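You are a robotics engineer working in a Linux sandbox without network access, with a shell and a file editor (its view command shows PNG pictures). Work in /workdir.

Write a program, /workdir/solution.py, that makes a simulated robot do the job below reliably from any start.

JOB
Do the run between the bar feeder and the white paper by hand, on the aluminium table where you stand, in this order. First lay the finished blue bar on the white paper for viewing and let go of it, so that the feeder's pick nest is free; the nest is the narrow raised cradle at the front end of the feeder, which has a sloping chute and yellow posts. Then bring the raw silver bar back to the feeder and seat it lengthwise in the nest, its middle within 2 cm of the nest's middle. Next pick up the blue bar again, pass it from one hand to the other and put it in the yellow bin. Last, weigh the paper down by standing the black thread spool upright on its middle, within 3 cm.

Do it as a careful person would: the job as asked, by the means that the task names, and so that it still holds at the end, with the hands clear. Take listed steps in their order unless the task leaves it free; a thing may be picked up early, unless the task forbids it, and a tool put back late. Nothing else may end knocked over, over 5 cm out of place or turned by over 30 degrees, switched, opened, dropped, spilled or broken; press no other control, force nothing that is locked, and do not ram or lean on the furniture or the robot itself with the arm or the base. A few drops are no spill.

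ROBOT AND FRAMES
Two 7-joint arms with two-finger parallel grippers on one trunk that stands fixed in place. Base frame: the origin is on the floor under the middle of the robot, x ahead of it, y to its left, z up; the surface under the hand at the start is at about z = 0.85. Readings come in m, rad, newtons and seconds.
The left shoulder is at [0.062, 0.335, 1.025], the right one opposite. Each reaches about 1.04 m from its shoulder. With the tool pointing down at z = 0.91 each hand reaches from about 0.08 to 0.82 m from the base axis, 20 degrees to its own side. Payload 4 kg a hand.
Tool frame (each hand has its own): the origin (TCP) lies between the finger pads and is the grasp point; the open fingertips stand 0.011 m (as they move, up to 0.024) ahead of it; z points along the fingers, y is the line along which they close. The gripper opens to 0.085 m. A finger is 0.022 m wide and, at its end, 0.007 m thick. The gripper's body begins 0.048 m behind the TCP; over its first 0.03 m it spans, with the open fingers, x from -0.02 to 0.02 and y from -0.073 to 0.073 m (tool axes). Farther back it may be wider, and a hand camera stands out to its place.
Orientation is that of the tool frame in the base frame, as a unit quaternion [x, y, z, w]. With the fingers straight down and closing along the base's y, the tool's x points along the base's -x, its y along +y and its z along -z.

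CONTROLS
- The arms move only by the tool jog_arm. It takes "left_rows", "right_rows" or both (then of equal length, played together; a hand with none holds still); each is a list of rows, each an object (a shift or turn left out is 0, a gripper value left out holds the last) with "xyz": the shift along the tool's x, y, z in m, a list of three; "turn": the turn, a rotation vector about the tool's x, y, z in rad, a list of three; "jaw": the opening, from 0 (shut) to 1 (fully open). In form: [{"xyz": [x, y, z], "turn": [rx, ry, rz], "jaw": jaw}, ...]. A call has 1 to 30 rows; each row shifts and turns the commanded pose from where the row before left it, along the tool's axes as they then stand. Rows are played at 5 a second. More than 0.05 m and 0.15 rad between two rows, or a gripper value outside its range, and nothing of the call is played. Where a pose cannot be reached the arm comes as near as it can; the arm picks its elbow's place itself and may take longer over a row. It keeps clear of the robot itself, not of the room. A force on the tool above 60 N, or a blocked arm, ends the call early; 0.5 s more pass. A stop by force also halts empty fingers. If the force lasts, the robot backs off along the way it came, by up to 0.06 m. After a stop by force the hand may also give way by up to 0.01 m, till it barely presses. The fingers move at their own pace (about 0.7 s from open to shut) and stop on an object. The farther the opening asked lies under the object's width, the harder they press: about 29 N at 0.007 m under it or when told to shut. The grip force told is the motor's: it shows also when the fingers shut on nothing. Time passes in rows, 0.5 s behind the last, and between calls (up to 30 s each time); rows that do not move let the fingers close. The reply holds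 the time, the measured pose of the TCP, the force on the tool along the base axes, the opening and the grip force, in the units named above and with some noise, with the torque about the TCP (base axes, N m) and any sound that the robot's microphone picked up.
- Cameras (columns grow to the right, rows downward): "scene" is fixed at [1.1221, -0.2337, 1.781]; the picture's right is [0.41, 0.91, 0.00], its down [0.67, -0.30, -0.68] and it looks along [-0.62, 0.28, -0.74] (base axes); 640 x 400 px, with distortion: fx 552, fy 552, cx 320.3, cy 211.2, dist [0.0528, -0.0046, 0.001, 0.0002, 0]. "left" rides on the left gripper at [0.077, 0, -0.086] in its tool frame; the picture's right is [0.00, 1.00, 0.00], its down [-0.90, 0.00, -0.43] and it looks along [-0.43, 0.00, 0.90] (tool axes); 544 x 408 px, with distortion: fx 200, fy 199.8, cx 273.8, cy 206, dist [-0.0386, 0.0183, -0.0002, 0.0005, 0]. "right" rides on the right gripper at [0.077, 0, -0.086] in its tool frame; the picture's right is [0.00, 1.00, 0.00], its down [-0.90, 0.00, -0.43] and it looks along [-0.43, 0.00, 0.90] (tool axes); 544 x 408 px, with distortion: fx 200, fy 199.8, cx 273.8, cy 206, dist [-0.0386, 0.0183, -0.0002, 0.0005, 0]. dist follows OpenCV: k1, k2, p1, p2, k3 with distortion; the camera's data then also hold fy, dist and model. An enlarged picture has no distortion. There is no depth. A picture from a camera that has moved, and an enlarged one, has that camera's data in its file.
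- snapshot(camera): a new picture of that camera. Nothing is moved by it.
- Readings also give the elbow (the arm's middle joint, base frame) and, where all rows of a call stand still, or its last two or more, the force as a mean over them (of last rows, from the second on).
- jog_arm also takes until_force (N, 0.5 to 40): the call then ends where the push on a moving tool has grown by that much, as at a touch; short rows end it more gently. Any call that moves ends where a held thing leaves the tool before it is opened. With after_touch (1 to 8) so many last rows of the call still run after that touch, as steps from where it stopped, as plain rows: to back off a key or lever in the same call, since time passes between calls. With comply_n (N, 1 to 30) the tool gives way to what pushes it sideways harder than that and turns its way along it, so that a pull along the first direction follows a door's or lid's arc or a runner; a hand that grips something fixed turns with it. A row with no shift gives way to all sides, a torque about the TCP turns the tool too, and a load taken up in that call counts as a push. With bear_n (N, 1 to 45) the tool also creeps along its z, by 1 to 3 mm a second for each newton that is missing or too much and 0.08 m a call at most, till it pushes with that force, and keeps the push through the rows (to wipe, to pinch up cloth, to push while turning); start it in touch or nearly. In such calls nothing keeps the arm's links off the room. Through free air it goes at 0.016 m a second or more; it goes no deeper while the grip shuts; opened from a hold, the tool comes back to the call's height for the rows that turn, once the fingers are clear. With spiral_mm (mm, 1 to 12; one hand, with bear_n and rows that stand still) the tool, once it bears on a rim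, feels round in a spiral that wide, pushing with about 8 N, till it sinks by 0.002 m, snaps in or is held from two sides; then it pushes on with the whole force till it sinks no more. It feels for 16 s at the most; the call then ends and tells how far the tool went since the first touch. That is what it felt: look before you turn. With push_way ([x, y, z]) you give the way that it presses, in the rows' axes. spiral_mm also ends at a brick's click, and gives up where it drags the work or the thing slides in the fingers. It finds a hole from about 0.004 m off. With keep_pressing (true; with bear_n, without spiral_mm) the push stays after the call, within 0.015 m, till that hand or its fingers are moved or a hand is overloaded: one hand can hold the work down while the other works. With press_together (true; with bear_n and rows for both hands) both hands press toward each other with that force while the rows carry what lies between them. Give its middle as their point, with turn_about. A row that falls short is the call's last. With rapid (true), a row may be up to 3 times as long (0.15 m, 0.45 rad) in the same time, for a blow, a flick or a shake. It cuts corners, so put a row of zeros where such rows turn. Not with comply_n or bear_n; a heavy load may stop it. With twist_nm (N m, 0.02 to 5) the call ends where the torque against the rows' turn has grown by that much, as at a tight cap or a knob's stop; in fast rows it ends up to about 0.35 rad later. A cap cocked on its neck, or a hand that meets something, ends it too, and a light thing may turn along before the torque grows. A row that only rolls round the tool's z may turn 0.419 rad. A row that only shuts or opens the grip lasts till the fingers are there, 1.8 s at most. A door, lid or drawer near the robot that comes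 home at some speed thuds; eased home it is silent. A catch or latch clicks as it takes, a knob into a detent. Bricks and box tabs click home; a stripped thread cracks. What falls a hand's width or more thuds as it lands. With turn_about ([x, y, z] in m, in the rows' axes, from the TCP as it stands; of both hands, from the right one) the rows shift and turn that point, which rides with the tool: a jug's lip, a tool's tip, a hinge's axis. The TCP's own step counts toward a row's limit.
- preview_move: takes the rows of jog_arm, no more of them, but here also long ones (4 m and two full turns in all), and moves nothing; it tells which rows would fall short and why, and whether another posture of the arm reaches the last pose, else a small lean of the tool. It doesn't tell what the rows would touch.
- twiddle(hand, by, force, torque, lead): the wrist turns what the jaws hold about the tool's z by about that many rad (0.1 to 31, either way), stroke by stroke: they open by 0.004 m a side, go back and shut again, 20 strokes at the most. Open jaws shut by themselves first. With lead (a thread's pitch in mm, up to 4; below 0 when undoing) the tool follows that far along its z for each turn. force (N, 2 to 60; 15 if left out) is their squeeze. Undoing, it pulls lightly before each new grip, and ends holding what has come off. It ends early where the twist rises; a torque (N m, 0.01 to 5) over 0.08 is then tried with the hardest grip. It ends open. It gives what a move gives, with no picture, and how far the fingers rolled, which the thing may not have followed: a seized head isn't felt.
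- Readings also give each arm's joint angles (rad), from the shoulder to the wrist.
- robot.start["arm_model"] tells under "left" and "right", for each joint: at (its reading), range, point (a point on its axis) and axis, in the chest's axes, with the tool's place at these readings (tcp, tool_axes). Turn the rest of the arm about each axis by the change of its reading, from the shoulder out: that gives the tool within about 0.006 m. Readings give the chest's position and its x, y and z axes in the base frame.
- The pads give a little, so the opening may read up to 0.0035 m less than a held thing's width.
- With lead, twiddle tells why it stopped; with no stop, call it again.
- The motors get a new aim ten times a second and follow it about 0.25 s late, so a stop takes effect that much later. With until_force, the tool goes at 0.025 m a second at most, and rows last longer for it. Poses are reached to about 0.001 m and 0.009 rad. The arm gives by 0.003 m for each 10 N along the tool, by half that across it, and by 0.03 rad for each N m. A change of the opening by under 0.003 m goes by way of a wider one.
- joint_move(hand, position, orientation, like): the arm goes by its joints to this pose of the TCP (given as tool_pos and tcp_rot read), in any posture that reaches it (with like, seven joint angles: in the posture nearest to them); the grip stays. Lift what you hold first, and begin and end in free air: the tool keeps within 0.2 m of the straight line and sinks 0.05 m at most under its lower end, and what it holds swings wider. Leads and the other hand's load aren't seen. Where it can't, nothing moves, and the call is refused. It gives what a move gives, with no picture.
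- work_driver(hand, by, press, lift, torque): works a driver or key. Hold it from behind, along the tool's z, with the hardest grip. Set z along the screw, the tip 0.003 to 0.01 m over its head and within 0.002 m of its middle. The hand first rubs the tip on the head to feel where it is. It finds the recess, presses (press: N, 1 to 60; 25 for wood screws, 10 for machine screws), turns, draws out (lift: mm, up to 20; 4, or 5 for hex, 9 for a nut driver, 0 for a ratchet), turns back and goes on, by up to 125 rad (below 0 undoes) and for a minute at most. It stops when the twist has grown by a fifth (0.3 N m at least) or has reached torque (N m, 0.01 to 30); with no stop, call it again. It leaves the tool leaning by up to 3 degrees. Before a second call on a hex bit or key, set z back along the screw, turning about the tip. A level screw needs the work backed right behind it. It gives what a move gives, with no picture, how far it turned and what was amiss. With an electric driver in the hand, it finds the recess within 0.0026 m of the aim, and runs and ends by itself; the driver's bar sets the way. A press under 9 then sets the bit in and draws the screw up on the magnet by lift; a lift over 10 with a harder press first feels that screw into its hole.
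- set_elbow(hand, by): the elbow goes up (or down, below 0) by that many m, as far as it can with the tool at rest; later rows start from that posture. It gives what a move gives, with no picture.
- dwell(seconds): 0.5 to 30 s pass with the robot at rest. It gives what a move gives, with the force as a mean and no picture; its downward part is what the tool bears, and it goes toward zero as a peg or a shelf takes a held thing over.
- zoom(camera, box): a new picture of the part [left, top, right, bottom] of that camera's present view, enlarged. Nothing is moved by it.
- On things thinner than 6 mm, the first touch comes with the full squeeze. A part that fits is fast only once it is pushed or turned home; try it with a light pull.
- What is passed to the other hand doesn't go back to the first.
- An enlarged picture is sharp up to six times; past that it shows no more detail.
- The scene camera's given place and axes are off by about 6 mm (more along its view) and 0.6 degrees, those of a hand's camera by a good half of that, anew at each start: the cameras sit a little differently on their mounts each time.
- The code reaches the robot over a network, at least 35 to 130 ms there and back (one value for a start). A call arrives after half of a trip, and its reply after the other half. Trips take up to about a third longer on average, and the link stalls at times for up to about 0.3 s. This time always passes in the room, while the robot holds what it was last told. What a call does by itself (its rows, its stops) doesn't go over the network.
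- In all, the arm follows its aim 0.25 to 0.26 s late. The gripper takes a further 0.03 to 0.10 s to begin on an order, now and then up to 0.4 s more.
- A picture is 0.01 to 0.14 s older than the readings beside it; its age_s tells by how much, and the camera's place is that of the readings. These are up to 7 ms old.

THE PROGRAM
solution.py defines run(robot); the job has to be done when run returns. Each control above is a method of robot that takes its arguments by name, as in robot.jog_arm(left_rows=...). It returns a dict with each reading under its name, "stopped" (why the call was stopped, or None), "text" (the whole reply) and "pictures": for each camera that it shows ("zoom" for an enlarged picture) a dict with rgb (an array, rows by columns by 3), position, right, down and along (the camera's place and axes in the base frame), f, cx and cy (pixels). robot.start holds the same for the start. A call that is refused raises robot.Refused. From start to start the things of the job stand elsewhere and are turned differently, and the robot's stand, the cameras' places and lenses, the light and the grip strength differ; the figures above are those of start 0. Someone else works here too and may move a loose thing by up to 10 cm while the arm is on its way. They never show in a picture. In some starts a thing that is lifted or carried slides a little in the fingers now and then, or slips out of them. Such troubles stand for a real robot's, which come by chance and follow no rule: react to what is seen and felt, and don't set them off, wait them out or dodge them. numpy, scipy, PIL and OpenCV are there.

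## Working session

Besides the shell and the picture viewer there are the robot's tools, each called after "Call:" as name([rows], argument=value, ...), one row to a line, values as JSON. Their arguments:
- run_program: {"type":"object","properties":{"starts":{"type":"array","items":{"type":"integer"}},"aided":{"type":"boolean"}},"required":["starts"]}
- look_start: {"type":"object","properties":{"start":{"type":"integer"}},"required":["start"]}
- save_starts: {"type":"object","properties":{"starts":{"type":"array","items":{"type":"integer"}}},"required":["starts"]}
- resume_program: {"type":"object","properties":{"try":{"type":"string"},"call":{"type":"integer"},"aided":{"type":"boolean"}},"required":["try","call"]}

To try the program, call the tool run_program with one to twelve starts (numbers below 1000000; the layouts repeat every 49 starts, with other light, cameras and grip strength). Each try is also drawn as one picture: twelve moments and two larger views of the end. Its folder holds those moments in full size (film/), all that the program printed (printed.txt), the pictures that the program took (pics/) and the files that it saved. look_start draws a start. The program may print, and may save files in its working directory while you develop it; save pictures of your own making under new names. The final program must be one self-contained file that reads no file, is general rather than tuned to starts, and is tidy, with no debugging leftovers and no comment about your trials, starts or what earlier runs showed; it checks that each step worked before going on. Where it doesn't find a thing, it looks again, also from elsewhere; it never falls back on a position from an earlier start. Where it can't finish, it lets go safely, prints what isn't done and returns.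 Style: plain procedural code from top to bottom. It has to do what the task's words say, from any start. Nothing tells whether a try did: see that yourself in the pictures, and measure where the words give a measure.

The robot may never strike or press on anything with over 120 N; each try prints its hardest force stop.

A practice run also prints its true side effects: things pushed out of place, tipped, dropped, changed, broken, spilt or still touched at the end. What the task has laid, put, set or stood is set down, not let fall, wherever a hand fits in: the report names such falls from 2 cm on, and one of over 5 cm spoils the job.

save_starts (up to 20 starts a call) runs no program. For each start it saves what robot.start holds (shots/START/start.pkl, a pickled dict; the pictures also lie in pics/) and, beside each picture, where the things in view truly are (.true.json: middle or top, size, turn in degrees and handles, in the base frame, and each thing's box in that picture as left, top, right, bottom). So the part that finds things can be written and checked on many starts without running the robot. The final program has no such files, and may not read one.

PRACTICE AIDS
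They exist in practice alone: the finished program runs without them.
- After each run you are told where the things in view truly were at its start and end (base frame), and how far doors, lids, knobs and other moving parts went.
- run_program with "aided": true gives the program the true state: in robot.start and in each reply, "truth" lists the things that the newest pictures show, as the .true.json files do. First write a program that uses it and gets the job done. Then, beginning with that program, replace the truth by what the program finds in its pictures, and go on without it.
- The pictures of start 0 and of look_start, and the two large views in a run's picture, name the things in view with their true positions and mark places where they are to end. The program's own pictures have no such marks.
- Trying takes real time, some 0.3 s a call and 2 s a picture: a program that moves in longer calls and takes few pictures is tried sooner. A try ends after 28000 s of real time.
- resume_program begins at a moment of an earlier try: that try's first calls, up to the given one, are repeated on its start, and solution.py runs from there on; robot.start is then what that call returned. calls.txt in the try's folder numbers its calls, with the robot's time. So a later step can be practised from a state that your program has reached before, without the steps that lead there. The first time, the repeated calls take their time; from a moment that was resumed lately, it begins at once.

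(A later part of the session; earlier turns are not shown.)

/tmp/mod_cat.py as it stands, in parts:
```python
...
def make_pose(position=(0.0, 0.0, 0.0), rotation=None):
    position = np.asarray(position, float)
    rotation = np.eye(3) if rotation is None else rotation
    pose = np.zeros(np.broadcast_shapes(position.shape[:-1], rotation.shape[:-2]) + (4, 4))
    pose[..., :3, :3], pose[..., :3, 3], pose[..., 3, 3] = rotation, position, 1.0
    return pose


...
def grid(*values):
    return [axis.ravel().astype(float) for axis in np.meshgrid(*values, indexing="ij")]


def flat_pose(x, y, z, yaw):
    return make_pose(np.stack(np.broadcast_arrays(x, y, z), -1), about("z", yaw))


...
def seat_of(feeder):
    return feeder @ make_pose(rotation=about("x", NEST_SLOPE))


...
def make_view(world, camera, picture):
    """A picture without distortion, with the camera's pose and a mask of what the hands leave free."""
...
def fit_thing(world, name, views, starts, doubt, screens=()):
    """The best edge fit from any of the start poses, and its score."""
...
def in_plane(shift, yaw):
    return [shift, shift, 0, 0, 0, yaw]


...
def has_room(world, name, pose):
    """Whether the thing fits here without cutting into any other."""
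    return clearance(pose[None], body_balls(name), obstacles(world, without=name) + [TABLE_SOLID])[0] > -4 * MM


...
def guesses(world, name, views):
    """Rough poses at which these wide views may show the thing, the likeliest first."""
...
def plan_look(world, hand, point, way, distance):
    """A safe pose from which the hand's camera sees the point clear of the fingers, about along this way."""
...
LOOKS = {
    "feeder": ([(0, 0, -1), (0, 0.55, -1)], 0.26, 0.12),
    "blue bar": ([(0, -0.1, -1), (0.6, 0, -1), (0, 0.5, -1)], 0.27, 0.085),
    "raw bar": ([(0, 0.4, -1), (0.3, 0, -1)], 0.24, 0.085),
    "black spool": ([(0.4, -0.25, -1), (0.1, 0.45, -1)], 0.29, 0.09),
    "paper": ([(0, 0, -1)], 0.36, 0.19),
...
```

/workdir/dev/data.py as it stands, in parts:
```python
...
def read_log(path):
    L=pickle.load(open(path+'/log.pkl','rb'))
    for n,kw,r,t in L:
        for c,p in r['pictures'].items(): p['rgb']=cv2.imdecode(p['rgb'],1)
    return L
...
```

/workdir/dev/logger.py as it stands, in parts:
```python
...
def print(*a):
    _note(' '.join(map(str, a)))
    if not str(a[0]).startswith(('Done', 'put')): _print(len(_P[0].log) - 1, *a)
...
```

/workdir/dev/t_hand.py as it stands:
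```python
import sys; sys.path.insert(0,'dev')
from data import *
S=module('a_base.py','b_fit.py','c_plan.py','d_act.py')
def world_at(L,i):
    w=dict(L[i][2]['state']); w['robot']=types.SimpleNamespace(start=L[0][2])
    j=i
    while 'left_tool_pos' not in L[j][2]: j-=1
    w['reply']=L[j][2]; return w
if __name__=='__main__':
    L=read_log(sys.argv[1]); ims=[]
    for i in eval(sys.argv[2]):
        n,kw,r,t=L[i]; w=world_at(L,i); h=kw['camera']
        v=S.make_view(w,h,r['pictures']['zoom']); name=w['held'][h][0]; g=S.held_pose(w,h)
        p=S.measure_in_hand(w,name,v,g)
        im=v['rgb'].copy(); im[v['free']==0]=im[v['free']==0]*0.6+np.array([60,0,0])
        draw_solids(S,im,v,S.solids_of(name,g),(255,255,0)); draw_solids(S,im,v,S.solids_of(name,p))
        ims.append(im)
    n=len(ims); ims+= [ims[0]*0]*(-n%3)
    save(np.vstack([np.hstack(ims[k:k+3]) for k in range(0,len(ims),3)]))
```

Call:
run_program(starts=[5,7,9,11,14,15,20,22,23,24,25,27], aided=true)

```text
start 5: the program ran to its end; ended at 568 s after 249 calls; force stops 0; side effects: thread spool was let fall 5 cm into its place; picture: runs/010_start5/film.png
truly, at the start (base frame, m): finished anodised bar middle [0.889, 0.033, 0.862], turned 107.0 degrees; sheet of paper middle [0.818, -0.148, 0.85]; raw aluminium bar middle [0.715, 0.026, 0.862], turned -90.0 degrees; bar feeder middle [1.118, 0.282, 0.981], turned -90.0 degrees; done bin top [0.846, -0.443, 0.854], turned -66.0 degrees; thread spool middle [0.758, 0.409, 0.895], turned 89.0 degrees; part-used thread spool middle [0.593, 0.13, 0.895], turned -90.0 degrees
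truly, at the end (base frame, m): finished anodised bar middle [0.859, -0.015, 0.863], turned -35.0 degrees; sheet of paper middle [0.817, -0.143, 0.85]; raw aluminium bar middle [0.774, 0.168, 0.862], turned 124.0 degrees; bar feeder middle [1.118, 0.282, 0.981], turned -90.0 degrees; done bin top [0.846, -0.443, 0.854], turned -66.0 degrees; thread spool middle [0.817, -0.143, 0.895], turned -49.0 degrees; part-used thread spool middle [0.593, 0.13, 0.895], turned -90.0 degrees; main switch middle [0.37, 0.33, 0.748], turned to 90.0 degrees (shut 0.0, open 90.0)
truly, parts that move: feeder ram slides from 0 (shut) to 124 (open) mm: 0 at the start, 0 to 0 on the way, 0 at the end; main switch turns from 0 (shut) to 90 (open) degrees: 90 at the start, 90 to 90 on the way, 90 at the end
48 Trouble: the blue bar slipped out of the left hand.
72 Trouble: the fingers didn't get the blue bar free.
80 Trouble: there is no safe grip on the blue bar.
88 Trouble: there is no safe grip on the blue bar.
111 Trouble: the raw bar slipped out of the left hand.
117 Trouble: no place to look from.
123 Trouble: no place to look from.
129 Trouble: no place to look from.
135 Trouble: no place to look from.
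141 Trouble: no place to look from.
147 Trouble: no place to look from.
153 Trouble: no place to look from.
159 Trouble: no place to look from.
165 Trouble: no place to look from.
182 Trouble: the black spool slipped out of the left hand.
205 Trouble: the black spool slipped out of the left hand.
221 Trouble: the black spool slipped out of the left hand.
real 1712 s, calls 250, robot time 568

start 7: the program ran to its end; ended at 1526 s after 621 calls; force stops 0; side effects: work bar was dropped, not set down; raw aluminium bar was let fall 8 cm into its place; thread spool was let fall 5 cm into its place; picture: runs/010_start7/film.png
truly, at the start (base frame, m): finished anodised bar middle [0.746, 0.137, 0.863], turned -90.0 degrees; sheet of paper middle [0.668, -0.05, 0.85]; raw aluminium bar middle [0.432, 0.13, 0.862], turned -90.0 degrees; bar feeder middle [0.967, 0.382, 0.981], turned -90.0 degrees; done bin top [0.592, -0.327, 0.854], turned 13.0 degrees; thread spool middle [0.604, 0.255, 0.895], turned -104.0 degrees; part-used thread spool middle [0.346, 0.23, 0.895], turned -90.0 degrees
truly, at the end (base frame, m): finished anodised bar middle [0.666, -0.052, 0.863], turned -11.0 degrees; sheet of paper middle [0.669, -0.051, 0.85]; raw aluminium bar middle [0.771, 0.225, 0.862], turned -84.0 degrees; bar feeder middle [0.967, 0.382, 0.981], turned -90.0 degrees; done bin top [0.592, -0.327, 0.854], turned 13.0 degrees; thread spool middle [0.51, 0.341, 0.895], turned -94.0 degrees; part-used thread spool middle [0.346, 0.23, 0.895], turned -90.0 degrees; yellow parts bin middle [0.592, -0.327, 0.912], turned 13.0 degrees
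truly, parts that move: feeder ram slides from 0 (shut) to 124 (open) mm: 0 at the start, 0 to 0 on the way, 0 at the end
87 Trouble: the raw bar slipped out of the left hand.
134 Trouble: the raw bar slipped out of the left hand.
181 Trouble: the raw bar slipped out of the left hand.
187 Trouble: no place to look from.
193 Trouble: no place to look from.
199 Trouble: no place to look from.
205 Trouble: no place to look from.
211 Trouble: no place to look from.
217 Trouble: no place to look from.
223 Trouble: no place to look from.
240 Trouble: the black spool slipped out of the left hand.
259 Trouble: the black spool slipped out of the left hand.
278 Trouble: the black spool slipped out of the left hand.
331 Trouble: the black spool can't be brought to the paper.
381 Trouble: the black spool can't be brought to the paper.
426 Trouble: the black spool can't be brought to the paper.
476 Trouble: the black spool can't be brought to the paper.
523 Trouble: the black spool can't be brought to the paper.
571 Trouble: the black spool can't be brought to the paper.
619 Trouble: the black spool can't be brought to the paper.
real 3319 s, calls 622, robot time 1526

start 9: the program ran to its end; ended at 1071 s after 426 calls; force stops 0; side effects: none; picture: runs/010_start9/film.png
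truly, at the start (base frame, m): finished anodised bar middle [0.712, 0.152, 0.862], turned 144.0 degrees; sheet of paper middle [0.668, -0.098, 0.85]; raw aluminium bar middle [0.389, 0.045, 0.862], turned -90.0 degrees; bar feeder middle [0.968, 0.332, 0.981], turned -90.0 degrees; done bin top [0.518, -0.508, 0.854], turned -170.0 degrees; thread spool middle [0.405, 0.452, 0.895], turned -103.0 degrees; part-used thread spool middle [0.358, 0.18, 0.895], turned -90.0 degrees
truly, at the end (base frame, m): finished anodised bar middle [0.67, -0.098, 0.863], turned 60.0 degrees; sheet of paper middle [0.669, -0.099, 0.85]; raw aluminium bar middle [0.764, 0.237, 0.926], turned 90.0 degrees; bar feeder middle [0.968, 0.332, 0.981], turned -90.0 degrees; done bin top [0.518, -0.508, 0.854], turned -170.0 degrees; thread spool middle [0.432, 0.381, 0.895], turned 107.0 degrees; part-used thread spool middle [0.358, 0.18, 0.895], turned -90.0 degrees; yellow parts bin middle [0.518, -0.508, 0.912], turned -170.0 degrees
truly, parts that move: feeder ram slides from 0 (shut) to 124 (open) mm: 0 at the start, 0 to 0 on the way, 0 at the end; main switch turns from 0 (shut) to 90 (open) degrees: 90 at the start, 90 to 90 on the way, 90 at the end
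87 Trouble: the raw bar slipped out of the left hand.
141 Trouble: the raw bar slipped out of the left hand.
179 Trouble: the raw bar slipped out of the left hand.
225 Trouble: the black spool slipped out of the left hand.
248 Trouble: the black spool slipped out of the left hand.
272 Trouble: the black spool slipped out of the left hand.
297 Trouble: the black spool has been moved.
319 Trouble: the black spool has been moved.
338 Trouble: the black spool has been moved.
361 Trouble: the black spool has been moved.
380 Trouble: the black spool has been moved.
402 Trouble: the black spool has been moved.
424 Trouble: the black spool has been moved.
real 2601 s, calls 427, robot time 1071

start 11: the program ran to its end; ended at 1478 s after 589 calls; force stops 0; side effects: thread spool was let fall 4 cm into its place; picture: runs/010_start11/film.png
truly, at the start (base frame, m): finished anodised bar middle [0.805, 0.09, 0.862], turned -172.0 degrees; sheet of paper middle [0.668, -0.098, 0.85]; raw aluminium bar middle [0.512, 0.156, 0.862], turned -90.0 degrees; bar feeder middle [0.968, 0.332, 0.981], turned -90.0 degrees; done bin top [0.638, -0.515, 0.854], turned 155.0 degrees; thread spool middle [0.495, 0.265, 0.895], turned -175.0 degrees; part-used thread spool middle [0.385, 0.18, 0.895], turned -90.0 degrees
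truly, at the end (base frame, m): finished anodised bar middle [0.669, -0.098, 0.863], turned -140.0 degrees; sheet of paper middle [0.668, -0.098, 0.85]; raw aluminium bar middle [0.77, 0.237, 0.926], turned 90.0 degrees; bar feeder middle [0.968, 0.332, 0.981], turned -90.0 degrees; done bin top [0.638, -0.515, 0.854], turned 155.0 degrees; thread spool middle [0.55, 0.341, 0.895], turned 78.0 degrees; part-used thread spool middle [0.385, 0.18, 0.895], turned -90.0 degrees; yellow parts bin middle [0.638, -0.515, 0.912], turned 155.0 degrees
truly, parts that move: feeder ram slides from 0 (shut) to 124 (open) mm: 0 at the start, 0 to 0 on the way, 0 at the end; main switch turns from 0 (shut) to 90 (open) degrees: 90 at the start, 90 to 90 on the way, 90 at the end
50 Trouble: the blue bar slipped out of the left hand.
114 Trouble: the raw bar slipped out of the left hand.
148 Trouble: the raw bar slipped out of the left hand.
166 Trouble: the raw bar slipped out of the left hand.
194 Trouble: the raw bar slipped out of the left hand.
220 Trouble: the raw bar slipped out of the left hand.
254 Trouble: the black spool has been moved.
279 Trouble: the black spool slipped out of the left hand.
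311 Trouble: the black spool slipped out of the left hand.
329 Trouble: the black spool slipped out of the left hand.
345 Trouble: the black spool slipped out of the left hand.
379 Trouble: the black spool slipped out of the left hand.
434 Trouble: the black spool can't be brought to the paper.
487 Trouble: the black spool can't be brought to the paper.
538 Trouble: the black spool can't be brought to the paper.
587 Trouble: the black spool can't be brought to the paper.
real 3324 s, calls 590, robot time 1478

start 14: the program ran to its end; ended at 1197 s after 489 calls; force stops 0; side effects: work bar was dropped, not set down; raw aluminium bar was let fall 13 cm into its place; thread spool was let fall 4 cm into its place; picture: runs/010_start14/film.png
truly, at the start (base frame, m): finished anodised bar middle [0.723, 0.186, 0.862], turned 10.0 degrees; sheet of paper middle [0.668, -0.048, 0.85]; raw aluminium bar middle [0.485, 0.075, 0.862], turned -90.0 degrees; bar feeder middle [0.968, 0.382, 0.981], turned -90.0 degrees; done bin top [0.54, -0.43, 0.854], turned -155.0 degrees; thread spool middle [0.651, 0.349, 0.895], turned 90.0 degrees; part-used thread spool middle [0.389, 0.23, 0.895], turned -90.0 degrees
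truly, at the end (base frame, m): finished anodised bar middle [0.667, -0.05, 0.863], turned 50.0 degrees; sheet of paper middle [0.668, -0.048, 0.85]; raw aluminium bar middle [0.74, 0.091, 0.863], turned -92.0 degrees; bar feeder middle [0.968, 0.382, 0.981], turned -90.0 degrees; done bin top [0.54, -0.43, 0.854], turned -155.0 degrees; thread spool middle [0.549, 0.381, 0.895], turned -118.0 degrees; part-used thread spool middle [0.389, 0.23, 0.895], turned -90.0 degrees; yellow parts bin middle [0.54, -0.43, 0.912], turned -155.0 degrees
truly, parts that move: feeder ram slides from 0 (shut) to 124 (open) mm: 0 at the start, 0 to 0 on the way, 0 at the end; main switch turns from 0 (shut) to 90 (open) degrees: 90 at the start, 90 to 90 on the way, 90 at the end
86 Trouble: the raw bar slipped out of the left hand.
92 Trouble: no place to look from.
98 Trouble: no place to look from.
137 Trouble: the raw bar slipped out of the left hand.
143 Trouble: no place to look from.
149 Trouble: no place to look from.
155 Trouble: no place to look from.
161 Trouble: no place to look from.
167 Trouble: no place to look from.
205 Trouble: the raw bar slipped out of the left hand.
222 Trouble: the black spool slipped out of the left hand.
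241 Trouble: the black spool slipped out of the left hand.
265 Trouble: the black spool has been moved.
280 Trouble: the black spool slipped out of the left hand.
335 Trouble: the black spool can't be brought to the paper.
356 Trouble: the black spool has been moved.
410 Trouble: the black spool can't be brought to the paper.
415 Trouble: the black spool has been moved.
454 Trouble: the black spool has been moved.
487 Trouble: the black spool has been moved.
real 2841 s, calls 490, robot time 1197

start 15: the program ran to its end; ended at 1112 s after 418 calls; force stops 0; side effects: none; picture: runs/010_start15/film.png
truly, at the start (base frame, m): finished anodised bar middle [0.72, 0.288, 0.862], turned -168.0 degrees; sheet of paper middle [0.568, 0.102, 0.85]; raw aluminium bar middle [0.372, 0.193, 0.862], turned -90.0 degrees; bar feeder middle [0.868, 0.532, 0.981], turned -90.0 degrees; done bin top [0.311, -0.137, 0.854], turned 112.0 degrees; thread spool middle [0.393, 0.586, 0.895], turned -46.0 degrees; part-used thread spool middle [0.263, 0.38, 0.895], turned -90.0 degrees; yellow parts bin middle [0.311, -0.137, 0.912], turned 112.0 degrees
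truly, at the end (base frame, m): finished anodised bar middle [0.567, 0.101, 0.863], turned -90.0 degrees; sheet of paper middle [0.568, 0.102, 0.85]; raw aluminium bar middle [0.667, 0.437, 0.926], turned 90.0 degrees; bar feeder middle [0.868, 0.532, 0.981], turned -90.0 degrees; done bin top [0.311, -0.137, 0.854], turned 112.0 degrees; thread spool middle [0.391, 0.46, 0.895], turned -109.0 degrees; part-used thread spool middle [0.263, 0.38, 0.895], turned -90.0 degrees; yellow parts bin middle [0.311, -0.137, 0.912], turned 112.0 degrees; desk computer middle [0.673, -0.575, 1.074], turned -90.0 degrees; power lead middle [0.486, -0.551, 0.836]; computer plug middle [0.28, -0.55, 0.838], turned -90.0 degrees
truly, parts that move: feeder ram slides from 0 (shut) to 124 (open) mm: 0 at the start, 0 to 0 on the way, 0 at the end; main switch turns from 0 (shut) to 90 (open) degrees: 90 at the start, 90 to 90 on the way, 90 at the end
86 Trouble: the raw bar slipped out of the left hand.
132 Trouble: the raw bar slipped out of the left hand.
169 Trouble: the raw bar slipped out of the left hand.
182 Trouble: the raw bar has been moved.
229 Trouble: the black spool slipped out of the left hand.
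259 Trouble: the black spool has been moved.
273 Trouble: the black spool slipped out of the left hand.
289 Trouble: the black spool slipped out of the left hand.
313 Trouble: the black spool has been moved.
333 Trouble: the black spool has been moved.
355 Trouble: the black spool has been moved.
378 Trouble: the black spool has been moved.
396 Trouble: the black spool has been moved.
416 Trouble: the black spool has been moved.
real 2734 s, calls 419, robot time 1112

start 20: the program ran to its end; ended at 1003 s after 403 calls; force stops 0; side effects: thread spool was let fall 4 cm into its place; picture: runs/010_start20/film.png
truly, at the start (base frame, m): finished anodised bar middle [0.787, 0.128, 0.862], turned -51.0 degrees; sheet of paper middle [0.668, -0.098, 0.85]; raw aluminium bar middle [0.635, 0.069, 0.862], turned -90.0 degrees; bar feeder middle [0.968, 0.332, 0.981], turned -90.0 degrees; done bin top [0.431, -0.26, 0.854], turned 161.0 degrees; thread spool middle [0.535, 0.297, 0.895], turned 37.0 degrees; yellow parts bin middle [0.431, -0.26, 0.912], turned 161.0 degrees; part-used thread spool middle [0.44, 0.18, 0.895], turned -90.0 degrees
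truly, at the end (base frame, m): finished anodised bar middle [0.668, -0.096, 0.863], turned -96.0 degrees; sheet of paper middle [0.668, -0.098, 0.85]; raw aluminium bar middle [0.767, 0.237, 0.926], turned 90.0 degrees; bar feeder middle [0.968, 0.332, 0.981], turned -90.0 degrees; done bin top [0.431, -0.26, 0.854], turned 161.0 degrees; thread spool middle [0.472, 0.381, 0.895], turned -43.0 degrees; yellow parts bin middle [0.431, -0.26, 0.912], turned 161.0 degrees; part-used thread spool middle [0.44, 0.18, 0.895], turned -90.0 degrees
truly, parts that move: feeder ram slides from 0 (shut) to 124 (open) mm: 0 at the start, 0 to 0 on the way, 0 at the end; main switch turns from 0 (shut) to 90 (open) degrees: 90 at the start, 90 to 90 on the way, 90 at the end
86 Trouble: the raw bar slipped out of the left hand.
122 Trouble: the raw bar slipped out of the left hand.
158 Trouble: the raw bar slipped out of the left hand.
208 Trouble: the black spool slipped out of the left hand.
227 Trouble: the black spool slipped out of the left hand.
246 Trouble: the black spool slipped out of the left hand.
273 Trouble: the black spool has been moved.
294 Trouble: the black spool has been moved.
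314 Trouble: the black spool has been moved.
336 Trouble: the black spool has been moved.
358 Trouble: the black spool has been moved.
380 Trouble: the black spool has been moved.
401 Trouble: the black spool has been moved.
real 2476 s, calls 404, robot time 1002

start 22: the program ran to its end; ended at 1182 s after 471 calls; force stops 0; side effects: none; picture: runs/010_start22/film.png
truly, at the start (base frame, m): finished anodised bar middle [0.783, 0.25, 0.935], turned -135.0 degrees; sheet of paper middle [0.668, -0.098, 0.85]; raw aluminium bar middle [0.47, 0.095, 0.862], turned -90.0 degrees; bar feeder middle [0.968, 0.332, 0.981], turned -90.0 degrees; done bin top [0.534, -0.377, 0.854], turned -115.0 degrees; thread spool middle [0.461, 0.369, 0.895], turned 147.0 degrees; part-used thread spool middle [0.42, 0.21, 0.895], turned -90.0 degrees
truly, at the end (base frame, m): finished anodised bar middle [0.669, -0.099, 0.863], turned -90.0 degrees; sheet of paper middle [0.667, -0.099, 0.85]; raw aluminium bar middle [0.765, 0.237, 0.926], turned 90.0 degrees; bar feeder middle [0.968, 0.332, 0.981], turned -90.0 degrees; done bin top [0.534, -0.377, 0.854], turned -115.0 degrees; thread spool middle [0.509, 0.381, 0.895], turned -35.0 degrees; part-used thread spool middle [0.42, 0.21, 0.895], turned -90.0 degrees; yellow parts bin middle [0.534, -0.377, 0.912], turned -115.0 degrees
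truly, parts that move: feeder ram slides from 0 (shut) to 124 (open) mm: 0 at the start, 0 to 0 on the way, 0 at the end; main switch turns from 0 (shut) to 90 (open) degrees: 90 at the start, 90 to 90 on the way, 90 at the end
89 Trouble: the raw bar slipped out of the left hand.
136 Trouble: the raw bar slipped out of the left hand.
173 Trouble: the raw bar slipped out of the left hand.
230 Trouble: the black spool slipped out of the left hand.
248 Trouble: the black spool slipped out of the left hand.
265 Trouble: the black spool slipped out of the left hand.
302 Trouble: the black spool has been moved.
323 Trouble: the black spool has been moved.
372 Trouble: the black spool can't be brought to the paper.
406 Trouble: the black spool has been moved.
425 Trouble: the black spool has been moved.
446 Trouble: the black spool has been moved.
469 Trouble: the black spool has been moved.
real 2851 s, calls 472, robot time 1182

start 23: the program ran to its end; ended at 1397 s after 542 calls; force stops 0; side effects: none; picture: runs/010_start23/film.png
truly, at the start (base frame, m): finished anodised bar middle [0.811, 0.16, 0.862], turned 57.0 degrees; sheet of paper middle [0.668, -0.098, 0.85]; raw aluminium bar middle [0.587, 0.06, 0.862], turned -90.0 degrees; bar feeder middle [0.968, 0.332, 0.981], turned -90.0 degrees; done bin top [0.406, -0.343, 0.854], turned -32.0 degrees; thread spool middle [0.568, 0.203, 0.895], turned -31.0 degrees; part-used thread spool middle [0.38, 0.18, 0.895], turned -90.0 degrees; yellow parts bin middle [0.406, -0.343, 0.912], turned -32.0 degrees
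truly, at the end (base frame, m): finished anodised bar middle [0.638, -0.096, 0.863], turned 30.0 degrees; sheet of paper middle [0.668, -0.099, 0.85]; raw aluminium bar middle [0.769, 0.237, 0.926], turned -90.0 degrees; bar feeder middle [0.968, 0.332, 0.981], turned -90.0 degrees; done bin top [0.406, -0.343, 0.854], turned -32.0 degrees; thread spool middle [0.55, 0.34, 0.895], turned 1.0 degrees; yellow parts bin middle [0.406, -0.343, 0.912], turned -32.0 degrees; part-used thread spool middle [0.38, 0.18, 0.895], turned -90.0 degrees
truly, parts that move: feeder ram slides from 0 (shut) to 124 (open) mm: 0 at the start, 0 to 0 on the way, 0 at the end; main switch turns from 0 (shut) to 90 (open) degrees: 90 at the start, 90 to 90 on the way, 90 at the end
82 Trouble: the raw bar slipped out of the left hand.
116 Trouble: the raw bar slipped out of the left hand.
129 Trouble: the raw bar has been moved.
174 Trouble: the raw bar slipped out of the left hand.
238 Trouble: the black spool slipped out of the left hand.
258 Trouble: the black spool slipped out of the left hand.
293 Trouble: the black spool slipped out of the left hand.
346 Trouble: the black spool can't be brought to the paper.
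398 Trouble: the black spool can't be brought to the paper.
409 Trouble: the black spool slipped out of the left hand.
425 Trouble: the black spool slipped out of the left hand.
477 Trouble: the black spool can't be brought to the paper.
489 Trouble: the black spool slipped out of the left hand.
540 Trouble: the black spool can't be brought to the paper.
real 3182 s, calls 543, robot time 1397

start 24: the program ran to its end; ended at 1009 s after 435 calls; force stops 0; side effects: none; picture: runs/010_start24/film.png
truly, at the start (base frame, m): finished anodised bar middle [0.892, 0.26, 0.862], turned -167.0 degrees; sheet of paper middle [0.818, 0.052, 0.85]; raw aluminium bar middle [0.587, 0.15, 0.862], turned -90.0 degrees; bar feeder middle [1.118, 0.482, 0.981], turned -90.0 degrees; done bin top [0.588, -0.386, 0.854], turned -88.0 degrees; thread spool middle [0.81, 0.511, 0.895], turned -149.0 degrees
truly, at the end (base frame, m): finished anodised bar middle [0.816, 0.051, 0.863], turned -76.0 degrees; sheet of paper middle [0.818, 0.052, 0.85]; raw aluminium bar middle [0.918, 0.387, 0.926], turned 90.0 degrees; bar feeder middle [1.118, 0.482, 0.981], turned -90.0 degrees; done bin top [0.588, -0.386, 0.854], turned -88.0 degrees; thread spool middle [0.709, 0.459, 0.895], turned 156.0 degrees; part-used thread spool middle [0.57, 0.362, 0.895], turned -90.0 degrees; yellow parts bin middle [0.588, -0.386, 0.912], turned -88.0 degrees
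truly, parts that move: feeder ram slides from 0 (shut) to 124 (open) mm: 0 at the start, 0 to 0 on the way, 0 at the end; main switch turns from 0 (shut) to 90 (open) degrees: 90 at the start, 90 to 90 on the way, 90 at the end
90 Trouble: the raw bar slipped out of the left hand.
128 Trouble: the raw bar slipped out of the left hand.
177 Trouble: the raw bar slipped out of the left hand.
238 Trouble: the black spool has been moved.
262 Trouble: the black spool has been moved.
282 Trouble: the black spool has been moved.
303 Trouble: the black spool has been moved.
324 Trouble: the black spool has been moved.
345 Trouble: the black spool has been moved.
365 Trouble: the black spool has been moved.
388 Trouble: the black spool has been moved.
410 Trouble: the black spool has been moved.
433 Trouble: the black spool has been moved.
real 2491 s, calls 436, robot time 1009

start 25: the program ran to its end; ended at 1471 s after 624 calls; force stops 0; side effects: thread spool was let fall 4 cm into its place; picture: runs/010_start25/film.png
truly, at the start (base frame, m): finished anodised bar middle [0.777, 0.136, 0.862], turned -59.0 degrees; sheet of paper middle [0.668, -0.098, 0.85]; raw aluminium bar middle [0.456, 0.107, 0.862], turned -90.0 degrees; bar feeder middle [0.968, 0.332, 0.981], turned -90.0 degrees; done bin top [0.457, -0.403, 0.854], turned -117.0 degrees; thread spool middle [0.495, 0.29, 0.895], turned 68.0 degrees; part-used thread spool middle [0.37, 0.18, 0.895], turned -90.0 degrees
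truly, at the end (base frame, m): finished anodised bar middle [0.668, -0.098, 0.863], turned 127.0 degrees; sheet of paper middle [0.668, -0.098, 0.85]; raw aluminium bar middle [0.765, 0.237, 0.926], turned -90.0 degrees; bar feeder middle [0.968, 0.332, 0.981], turned -90.0 degrees; done bin top [0.457, -0.403, 0.854], turned -117.0 degrees; thread spool middle [0.51, 0.34, 0.895], turned 11.0 degrees; yellow parts bin middle [0.457, -0.403, 0.912], turned -117.0 degrees; part-used thread spool middle [0.37, 0.18, 0.895], turned -90.0 degrees
truly, parts that move: feeder ram slides from 0 (shut) to 124 (open) mm: 0 at the start, 0 to 0 on the way, 0 at the end
85 Trouble: the raw bar slipped out of the left hand.
133 Trouble: the raw bar slipped out of the left hand.
146 Trouble: the raw bar has been moved.
181 Trouble: the raw bar slipped out of the left hand.
241 Trouble: the black spool slipped out of the left hand.
257 Trouble: the black spool slipped out of the left hand.
275 Trouble: the black spool slipped out of the left hand.
330 Trouble: the black spool can't be brought to the paper.
376 Trouble: the black spool can't be brought to the paper.
424 Trouble: the black spool can't be brought to the paper.
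475 Trouble: the black spool can't be brought to the paper.
525 Trouble: the black spool can't be brought to the paper.
576 Trouble: the black spool can't be brought to the paper.
622 Trouble: the black spool can't be brought to the paper.
real 3244 s, calls 625, robot time 1471

start 27: the program ran to its end; ended at 1406 s after 596 calls; force stops 0; side effects: none; picture: runs/010_start27/film.png
truly, at the start (base frame, m): finished anodised bar middle [0.782, 0.135, 0.862], turned -16.0 degrees; sheet of paper middle [0.668, -0.098, 0.85]; raw aluminium bar middle [0.365, 0.089, 0.862], turned -90.0 degrees; bar feeder middle [0.968, 0.332, 0.981], turned -90.0 degrees; done bin top [0.682, -0.533, 0.854], turned 59.0 degrees; thread spool middle [0.638, 0.247, 0.895], turned -54.0 degrees; part-used thread spool middle [0.371, 0.18, 0.895], turned -90.0 degrees
truly, at the end (base frame, m): finished anodised bar middle [0.668, -0.099, 0.863], turned -161.0 degrees; sheet of paper middle [0.667, -0.097, 0.85]; raw aluminium bar middle [0.765, 0.237, 0.926], turned -90.0 degrees; bar feeder middle [0.968, 0.332, 0.981], turned -90.0 degrees; done bin top [0.682, -0.533, 0.854], turned 59.0 degrees; thread spool middle [0.513, 0.336, 0.895], turned -73.0 degrees; part-used thread spool middle [0.371, 0.18, 0.895], turned -90.0 degrees; yellow parts bin middle [0.682, -0.533, 0.912], turned 59.0 degrees
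truly, parts that move: feeder ram slides from 0 (shut) to 124 (open) mm: 0 at the start, 0 to 0 on the way, 0 at the end; main switch turns from 0 (shut) to 90 (open) degrees: 90 at the start, 90 to 90 on the way, 90 at the end
69 Trouble: the raw bar slipped out of the left hand.
99 Trouble: the raw bar slipped out of the left hand.
136 Trouble: the raw bar slipped out of the left hand.
174 Trouble: the raw bar slipped out of the left hand.
195 Trouble: the raw bar slipped out of the left hand.
242 Trouble: the black spool slipped out of the left hand.
285 Trouble: the black spool slipped out of the left hand.
304 Trouble: the black spool slipped out of the left hand.
313 Trouble: the black spool has been moved.
374 Trouble: the black spool can't be brought to the paper.
426 Trouble: the black spool can't be brought to the paper.
469 Trouble: the black spool can't be brought to the paper.
519 Trouble: the black spool can't be brought to the paper.
572 Trouble: the black spool can't be brought to the paper.
594 Trouble: the black spool slipped out of the left hand.
real 3151 s, calls 597, robot time 1406
```

```bash
cd /workdir; for s in 5 7 9 11 14 15 20 22 23 24 25 27; do echo "== $s: $(grep -h 'landed\|measure raw bar x2\|raw bar has\|put raw' runs/010_start$s/events.txt | tail -n +2 | sed "s/measure raw bar x2//; s/ sc//; s/[{}']//g; s/put raw bar//; s/True.*//; s/Trouble: the raw bar has been//; s/\. / /g; s/  */ /g; s/landed/\n   L/" | tr '\n' '|' | sed 's/|   L/\n   L/g' | cut -c1-230)"; done
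```

```text
== 5: 111 
   L [-137 -19 -64.] yaw: 124.0, tilt: 180|115 None 0.45|121 None 0.42|127 None 0.41|133 None 0.42|139 None 0.41|145 None 0.42|151 None 0.43|157 None 0.42|163 None 0.44|
== 7: 87 
   L [ 60 -323 -63.] yaw: 68.0, tilt: 180|91 None 0.34|97 None 0.20|101 None 0.03|109 err [-1 0 -1] 0.63|134 
   L [ -17 -160 -64.] yaw: -170.0, tilt: 90|138 None 0.36|144 None 0.27|148 None 0.10|156 err [-1 0 0] 0.63|181 
   L [ 10 -61 -64.] yaw: -84.0, tilt: 90|185 None 0.35|191 None 0.34|197 None 0.36|203 None 0.30|209 None 0.38|215 None 0.37|221 None 0.34|
== 9: 87 
   L [-41 -58 -64.] yaw: 92.0, tilt: 180|91 None 0.36|97 err [1 0 0] 0.58|113 clear spot |141 
   L [-103 111 -64.] yaw: 78.0, tilt: 0|145 None 0.41|151 err [0 0 0] 0.54|179 
   L [ -33 -131 -64.] yaw: 23.0, tilt: 0|183 None 0.39|189 err [0 0 0] 0.49|203 nest |
== 11: 114 
   L [-32 -72 -64.] yaw: 170.0, tilt: 90|118 None 0.38|124 err [ 1 -1 0] 0.60|148 
   L [-27 -49 -64.] yaw: 89.0, tilt: 180|152 None 0.13|158 err [ 1 -1 0] 0.52|170 err [ 0 -1 0] 0.62|194 
   L [-70 -54 -64.] yaw: 164.0, tilt: 90|198 None 0.03|204 err [1 0 0] 0.62|224 err [ 0 -1 0] 0.59|242 nest |
== 14: 86 
   L [ 32 -94 -64.] yaw: -56.0, tilt: 90|90 None 0.35|96 None 0.38|102 None 0.37|108 err [-1 -1 0] 0.57|137 
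   L [ 14 -64 -64.] yaw: 15.0, tilt: 90|141 None 0.37|147 None 0.35|153 None 0.35|159 None 0.34|165 None 0.37|171 None 0.35|177 err [-1 0 0] 0.54|205 
   L [ -19 -195 -63.] yaw: -92.0, tilt: 90|
== 15: 86 
   L [ 4 -178 -64.] yaw: -86.0, tilt: 0|90 None 0.38|96 None 0.23|100 None 0.06|108 err [-1 -1 0] 0.54|132 
   L [ -6 -99 -64.] yaw: 124.0, tilt: 180|136 None 0.34|142 err [-1 -1 0] 0.50|169 
   L [ -6 -94 -64.] yaw: 73.0, tilt: 180|173 None 0.38|179 err [-1 -1 0] 0.57|182 moved.|186 None 0.18|192 err [-1 0 0] 0.46|210 nest |
== 20: 86 
   L [ 11 -126 -64.] yaw: 147.0, tilt: 180|90 None 0.38|96 err [-1 -1 0] 0.53|122 
   L [ 0 -125 -64.] yaw: -175.0, tilt: 0|126 None 0.29|132 err [-1 0 0] 0.55|158 
   L [ 11 -162 -64.] yaw: 71.0, tilt: 90|162 None 0.08|168 err [-1 0 0] 0.67|181 nest |
== 22: 89 
   L [ -6 -165 -63.] yaw: -81.0, tilt: 90|93 None 0.40|99 None 0.15|103 None 0.16|111 err [ 0 -1 -1] 0.58|136 
   L [ -47 -190 -63.] yaw: -71.0, tilt: 90|140 None 0.40|146 err [ 1 -1 -1] 0.58|173 
   L [-15 -74 -64.] yaw: 108.0, tilt: 180|177 None 0.30|183 err [ 0 -1 0] 0.53|199 nest |204 nest |210 nest |
== 23: 82 
   L [ 22 -130 -64.] yaw: -156.0, tilt: 180|86 None 0.43|92 err [0 1 0] 0.58|116 
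   L [ 42 -212 -63.] yaw: -39.0, tilt: 180|120 None 0.36|126 err [-5 7 -1] 0.32|129 moved.|145 clear spot |174 
   L [-200 115 -64.] yaw: -158.0, tilt: 0|178 None 0.42|184 None 0.02|188 None 0.13|196 None 0.15|200 err [0 1 0] 0.53|217 nest |
== 24: 90 
   L [ 16 -120 -64.] yaw: -178.0, tilt: 90|94 None 0.46|100 err [0 0 0] 0.56|128 
   L [ -55 -160 -64.] yaw: -102.0, tilt: 0|132 None 0.47|138 None 0.22|142 None 0.09|150 err [-1 0 0] 0.57|177 
   L [ -38 -120 -64.] yaw: 47.0, tilt: 90|181 None 0.43|187 err [0 0 0] 0.56|202 nest |210 nest |
== 25: 85 
   L [ -2 -154 -63.] yaw: 68.0, tilt: 90|89 None 0.36|95 None 0.15|99 None 0.14|107 err [ 0 -1 -1] 0.60|133 
   L [ 11 -110 -64.] yaw: 13.0, tilt: 90|137 None 0.37|143 err [0 0 0] 0.57|146 moved.|150 None 0.14|156 err [1 0 0] 0.56|181 
   L [ -26 -104 -64.] yaw: 133.0, tilt: 90|185 None 0.41|191 None 0.22|195 None 0.16|203 err [0 0 0] 0.60|221 nest |
== 27: 73 err [ 0 -1 0] 0.55|99 
   L [ -25 -170 -64.] yaw: 166.0, tilt: 90|103 None 0.37|109 err [0 0 0] 0.60|136 
   L [ -1 -90 -64.] yaw: -95.0, tilt: 90|140 None 0.40|146 err [0 0 0] 0.66|174 
   L [ 35 -98 -64.] yaw: 67.0, tilt: 90|178 None 0.21|184 err [0 0 0] 0.60|199 None 0.32|205 err [0 0 0] 0.57|220 nest |
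```

```bash
cd /workdir && for s in 5 7 9 11 14 15 20 22 23 24 25 27; do echo "== $s: $(grep -h 'spool' runs/010_start$s/events.txt | awk '/can.t be brought/{exit} {print}' | head -24 | sed "s/measure black spool //; s/ sc.*//; s/pick black spool for //; s/ op 85.*//; s/put black spool/put/; s/True//; s/Trouble: the black spool//; s/out of the left hand//; s/DROP.*/DROP/; s/has been //; s/  */ /g; s/\[ /[/" | grep -v slipped | tr '\n' '|' | cut -c1-560)"; done
```

```text
== 5: 171 x2 err [0 0 0]|171 paper: p-45 a9.9 h8.1|174 x1 err [0 0 0]|180 DROP|188 x2 None|194 x2 err [1 0 0]|194 paper: p-45 a9.9 h8.1|197 x1 err [0 0 0]|203 DROP|211 x2 err [0 1 0]|211 paper: p-45 a9.9 h8.1|214 x1 err [0 0 0]|219 DROP|227 x2 err [1 0 0]|227 paper: p-45 a9.9 h8.1|230 x1 err [0 -1 0]|242 put paper 1.2 [0.1, -0.2, -0.3]|245 x1 err [0 0 0]|247 Done: stand the black spool on the paper.|
== 7: 229 x2 err [0 -1 0]|229 clear spot: p-0 a0.0 h-2.0|232 x1 err [0 0 0]|238 DROP|246 x2 err [-1 0 0]|246 clear spot: p-0 a0.0 h-2.0|249 x1 err [-1 0 0]|257 DROP|265 x2 err [0 -1 0]|265 clear spot: p-0 a0.0 h-2.0|268 x1 err [0 -1 0]|276 DROP|284 x2 err [-1 -1 0]|284 clear spot: p-0 a0.0 h-2.0|287 x1 err [0 0 0]|297 put clear spot -0.1 [-0.2, -0.2, -1.5]|299 clear spot: p-0 a0.0 h-2.0|302 x1 err [0 0 0]|314 put clear spot 1.2 [-0.2, -0.3, -1.6]|316 clear spot: p-0 a0.0 h-2.0|319 x1 err [0 0 0]|
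== 9: 212 x2 err [0 0 0]|212 clear spot: p-0 a0.0 h-2.0|216 x1 err [0 0 0]|223 DROP|232 x2 None|238 x2 err [0 1 0]|238 clear spot: p-0 a0.0 h-2.0|241 x1 err [-1 0 0]|246 DROP|254 x2 None|260 x2 err [0 1 0]|260 clear spot: p-0 a0.0 h-2.0|263 x1 err [1 0 0]|270 DROP|278 x2 err [1 1 0]|278 clear spot: p-0 a0.0 h-2.0|282 x1 err [0 0 0]|292 put clear spot -0.1 [0.2, 0.2, -2.4]|294 clear spot: p-0 a0.0 h-2.0|297 x1 err [0 0 0]|297 moved.|
== 11: 251 x2 err [1 -1 0]|251 clear spot: p-0 a0.0 h-2.0|254 x1 None|254 moved.|260 x2 None|266 x2 err [1 0 0]|266 clear spot: p-0 a0.0 h-2.0|269 x1 err [0 0 0]|285 x2 err [1 0 0]|285 clear spot: p-0 a0.0 h-2.0|288 x1 err [0 0 0]|297 put clear spot 0.6 [0.1, -0.1, -1.6]|299 clear spot: p-0 a0.0 h-2.0|302 x1 err [0 0 0]|309 DROP|317 x2 err [2 0 0]|317 clear spot: p-0 a0.0 h-2.0|320 x1 err [0 0 0]|327 DROP|335 x2 err [2 0 0]|335 clear spot: p-0 a0.0 h-2.0|
== 14: 211 x2 err [-1 0 0]|211 clear spot: p-0 a0.0 h-2.0|214 x1 err [0 0 0]|220 DROP|228 x2 err [-1 0 0]|228 clear spot: p-0 a0.0 h-2.0|232 x1 err [0 0 0]|239 DROP|247 x2 err [-2 0 0]|247 clear spot: p-0 a0.0 h-2.0|250 x1 err [-1 0 0]|260 put clear spot 0.1 [0.6, -0.3, -1.9]|262 clear spot: p-0 a0.0 h-2.0|265 x1 err [-1 0 0]|265 moved.|267 clear spot: p-0 a0.0 h-2.0|271 x1 err [-1 1 0]|278 DROP|286 x2 err [-2 -1 0]|286 clear spot: p-0 a0.0 h-2.0|290 x1 err [-1 -1 0]|
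== 15: 219 x2 err [-1 -1 0]|219 clear spot: p-0 a0.0 h-2.0|222 x1 err [0 -1 0]|227 DROP|235 x2 None|241 x2 err [-1 -1 0]|241 clear spot: p-0 a0.0 h-2.0|244 x1 err [-1 -1 0]|254 put clear spot 0.8 [-0.4, 0.1, -2.5]|256 clear spot: p-0 a0.0 h-2.0|259 x1 err [0 0 0]|259 moved.|261 clear spot: p-0 a0.0 h-2.0|265 x1 err [0 -1 0]|271 DROP|279 x2 err [-1 0 0]|279 clear spot: p-0 a0.0 h-2.0|282 x1 err [-1 0 0]|287 DROP|295 x2 err [-1 0 0]|295 clear spot: p-0 a0.0 h-2.0|
== 20: 190 x2 None|196 x2 err [0 0 0]|196 clear spot: p-0 a0.0 h-2.0|200 x1 err [0 -1 0]|206 DROP|215 x2 err [-1 -1 0]|215 clear spot: p-0 a0.0 h-2.0|218 x1 err [0 -1 0]|225 DROP|233 x2 err [-1 -1 0]|233 clear spot: p-0 a0.0 h-2.0|237 x1 err [-1 -1 0]|244 DROP|252 x2 err [-1 -1 0]|252 clear spot: p-0 a0.0 h-2.0|256 x1 err [-1 -1 0]|268 put clear spot 1.1 [0.1, -0.1, 0.1]|270 clear spot: p-0 a0.0 h-2.0|273 x1 err [0 -1 0]|273 moved.|275 clear spot: p-0 a0.0 h-2.0|
== 22: 219 x2 err [1 -1 0]|219 clear spot: p-0 a0.0 h-2.0|222 x1 err [0 0 0]|228 DROP|236 x2 err [1 -1 0]|236 clear spot: p-0 a0.0 h-2.0|239 x1 err [1 0 0]|246 DROP|254 x2 err [1 -1 0]|254 clear spot: p-0 a0.0 h-2.0|257 x1 err [0 0 0]|263 DROP|271 x2 err [1 0 0]|271 clear spot: p-0 a0.0 h-2.0|274 x1 err [0 0 0]|282 put clear spot -0.4 [-0.1, -0.6, -1.5]|284 clear spot: p-0 a0.0 h-2.0|287 x1 err [1 -1 0]|297 put clear spot 0.3 [-1.1, -0.3, -3.2]|299 clear spot: p-0 a0.0 h-2.0|302 x1 err [0 0 0]|
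== 23: 226 x2 err [0 1 0]|226 clear spot: p-0 a0.0 h-2.0|229 x1 err [0 0 0]|236 DROP|244 x2 err [0 1 0]|244 clear spot: p-60 a12.1 h11.0|248 x1 err [0 2 0]|254 DROP|256 DROP|264 x2 None|270 x2 err [1 1 0]|270 clear spot: p-0 a0.0 h-2.0|273 x1 err [0 0 0]|281 put clear spot 0.1 [0.1, -0.5, -1.0]|283 clear spot: p-0 a0.0 h-2.0|286 x1 err [-1 -1 0]|299 x2 err [0 1 0]|299 clear spot: p-0 a0.0 h-2.0|302 x1 err [-1 0 0]|312 put clear spot 0.5 [-0.1, -0.3, -1.6]|314 clear spot: p-0 a0.0 h-2.0|
== 24: 219 x2 err [0 0 0]|219 clear spot: p-22 a5.4 h-0.9|223 x1 err [0 0 0]|233 put clear spot 0.9 [0.2, -0.2, 0.1]|235 clear spot: p-0 a0.0 h-2.0|238 x1 err [-1 0 0]|238 moved.|240 clear spot: p-0 a0.0 h-2.0|244 x1 err [-1 0 0]|256 put clear spot 1.2 [-0.3, -0.2, -1.3]|258 clear spot: p-0 a0.0 h-2.0|262 x1 err [-1 0 0]|262 moved.|264 clear spot: p-0 a0.0 h-2.0|267 x1 err [-1 -1 0]|277 put clear spot -1.0 [-0.3, 0.5, -0.7]|279 clear spot: p-0 a0.0 h-2.0|282 x1 err [0 0 0]|282 moved.|284 clear spot: p-0 a0.0 h-2.0|288 x1 err [-1 -1 0]|298 put clear spot -0.2 [-
== 25: 230 x2 err [0 -1 0]|230 clear spot: p-0 a0.0 h-2.0|233 x1 err [0 0 0]|239 DROP|247 x2 err [1 -1 0]|247 clear spot: p-0 a0.0 h-2.0|250 x1 err [0 -1 0]|255 DROP|263 x2 err [1 -1 0]|263 clear spot: p-0 a0.0 h-2.0|266 x1 err [0 0 0]|273 DROP|281 x2 err [0 -1 0]|281 clear spot: p-0 a0.0 h-2.0|284 x1 err [0 -1 0]|294 put clear spot 0.6 [0.8, -0.6, -1.7]|296 clear spot: p-0 a0.0 h-2.0|299 x1 err [-1 -1 0]|311 put clear spot -0.1 [-0.6, -0.5, -1.5]|313 clear spot: p-0 a0.0 h-2.0|316 x1 err [0 0 0]|
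== 27: 229 x2 err [0 0 0]|229 clear spot: p-0 a0.0 h-2.0|233 x1 err [0 0 0]|240 DROP|248 x2 None|254 x2 err [0 -1 0]|254 clear spot: p-0 a0.0 h-2.0|258 x1 err [0 -1 0]|270 put clear spot -0.6 [-0.2, 0.1, -1.3]|272 clear spot: p-0 a0.0 h-2.0|275 x1 err [-1 -1 0]|283 DROP|291 x2 err [0 0 0]|291 clear spot: p-0 a0.0 h-2.0|295 x1 err [0 0 0]|302 DROP|310 x2 err [0 -1 0]|310 clear spot: p-0 a0.0 h-2.0|313 x1 None|313 moved.|319 x2 None|
```

```bash
cd /workdir/dev && cat > t_look.py <<'E'
from t_hand import *
np.set_printoptions(suppress=True,precision=0)
for run,i in (('010_start5',117),('010_start7',187),('010_start14',92),('010_start14',143)):
    L=read_log('/workdir/runs/'+run);V=[]
    for j in (i-1,i):
        n,kw,r,t=L[j];w=world_at(L,j);V.append(S.make_view(w,kw['camera'],list(r['pictures'].values())[0]))
    nest=w['things']['feeder'][:3,3]
    for g in S.guesses(w,'raw bar',V):
        out=[]
        for way in S.LOOKS['raw bar'][0]:
            try: S.plan_look(w,'left',g[:3,3],way,.24);out.append('ok')
            except S.Trouble: out.append('FAIL')
        print(run,(g[:3,3]-nest)*1e3,g[:3,3]*1e3,out)
E
OMP_NUM_THREADS=1 python3 t_look.py; grep -A12 "^48" ../runs/010_start5/events.txt | cut -c1-150
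```

```text
010_start5 [  20. -481.  -64.] [ 932. -294.  862.] ['FAIL', 'ok']
010_start5 [  45. -517.  -64.] [ 956. -330.  862.] ['FAIL', 'FAIL']
010_start5 [  -6. -379.  -64.] [ 906. -192.  862.] ['FAIL', 'ok']
010_start7 [  26. -823.  -64.] [ 786. -537.  862.] ['FAIL', 'FAIL']
010_start7 [  49. -726.  -64.] [ 810. -441.  862.] ['FAIL', 'ok']
010_start7 [ 10. -60. -64.] [771. 226. 862.] ['ok', 'ok']
010_start14 [  27. -829.  -64.] [ 787. -543.  862.] ['FAIL', 'FAIL']
010_start14 [ 31. -95. -64.] [791. 191. 862.] ['ok', 'ok']
010_start14 [  45. -734.  -64.] [ 805. -448.  862.] ['FAIL', 'ok']
010_start14 [  25. -827.  -64.] [ 784. -541.  862.] ['FAIL', 'FAIL']
010_start14 [ 12. -65. -64.] [772. 221. 862.] ['ok', 'ok']
010_start14 [  -5. -380.  -64.] [755. -94. 862.] ['ok', 'ok']
48 Trouble: the blue bar slipped out of the left hand.
50 measure paper x1 err [0 1 0] sc 0.53
56 measure blue bar x3 None sc 0.53
64 measure blue bar x3 err [ 0  0 -1] sc 0.65
64 pick blue bar for paper: p-30 a-40.0 h14.2 op 52 in [-0.3  0.3  0.9] out [-0.3  0.3  0.9]
67 measure blue bar x1 err [ 0  0 -1] sc 0.64
72 Trouble: the fingers didn't get the blue bar free.
74 measure paper x1 err [1 1 0] sc 0.49
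80 measure blue bar x3 err [ 0  1 -1] sc 0.65
80 Trouble: there is no safe grip on the blue bar.
82 measure paper x1 err [0 1 0] sc 0.56
88 measure blue bar x3 err [ 0  0 -1] sc 0.66
88 Trouble: there is no safe grip on the blue bar.
```

```bash
cd /workdir/dev && cat > t_empty.py <<'E'
from t_hand import *
np.set_printoptions(suppress=True,precision=1)
def sc(w,V):
    g=S.seat_of(w['things']['feeder'])@S.make_pose([.005,0,0]);w=dict(w,things={k:v for k,v in w['things'].items() if k!='raw bar'})
    st=g@S.flat_pose(*S.grid(np.array([-8,0,8])*1e-3,np.array([-5,0,5])*1e-3),0.,0.)
    p,s=S.fit_thing(w,'raw bar',V,st,S.in_plane(.002,.04));return '%.2f%s%s'%(s,(np.linalg.inv(g)@p)[:2,3]*1e3,'' if S.has_room(w,'raw bar',p) else 'x')
for run in sorted(glob.glob('/workdir/runs/010_*'))[:8]:
    L=read_log(run);out=[];done=0
    def view(i): return S.make_view(world_at(L,i),'left',L[i][2]['pictures']['zoom'])
    for i,(n,kw,r,t) in enumerate(L):
        if n=='zoom' and 'seat_raw' in t and 'where_on/glance' in t: out.append('FULL '+sc(world_at(L,i),[view(i)]))
    ex=[i for i,l in enumerate(L) if 'extra_view' in l[3]]
    if ex:
        i=ex[-1];w=world_at(L,i);j=[k for k in range(i,i+7) if L[k][0]=='zoom'][1:3]
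        out+=['ref '+sc(w,[view(ex[0]),view(ex[1])]),'ref1 '+sc(w,[view(ex[1])]),'loc '+sc(w,[view(k) for k in j])]
    print(run[14:],out,flush=True)
E
OMP_NUM_THREADS=1 python3 t_empty.py; grep -h "put raw" ../runs/010_*/events.txt | grep nest | awk '{print $7}' | tr '\n' ' '
```

```text
010_start11 ['FULL 0.56[3.  0.2]', 'ref 0.25[-3.1  0.2]', 'ref1 0.29[-4.2  3.8]', 'loc 0.21[-10.   18.3]']
010_start14 ['ref 0.31[-2.7  2.2]', 'ref1 0.28[-4.   4.5]', 'loc 0.00[-6.6 -5. ]x']
010_start15 ['FULL 0.50[0.7 0. ]', 'ref 0.28[-3.7  1.2]', 'ref1 0.31[0.8 3.9]', 'loc 0.21[-1.1 -1.3]']
010_start20 ['FULL 0.58[ 1.1 -0.2]', 'ref 0.31[-2.9  2.2]', 'ref1 0.28[-4.1  3.8]', 'loc 0.21[-1.6 -6.4]x']
010_start22 ['FULL 0.57[-1.4  0.7]', 'ref 0.28[-1.9  2.1]', 'ref1 0.28[-3.6  4.4]', 'loc 0.25[-0.3 -1. ]']
010_start23 ['FULL 0.56[ 2.6 -0.6]', 'ref 0.28[-3.2  1.1]', 'ref1 0.28[-3.9  4.7]', 'loc 0.28[-2.3 -0.8]']
010_start24 ['FULL 0.63[1.6 0.1]', 'ref 0.27[-5.1  0.8]', 'ref1 0.31[-4.4  4.4]', 'loc 0.28[-6.  -1.6]']
010_start25 ['FULL 0.56[-0.   0.2]', 'ref 0.26[-2.7  2.2]', 'ref1 0.28[-4.   4.1]', 'loc 0.25[-1.7 -1.2]']
-0.0 -0.1 0.0 15.0 15.2 6.1 1.6 16.8 3.6 -0.0 1.1 -0.5 
```

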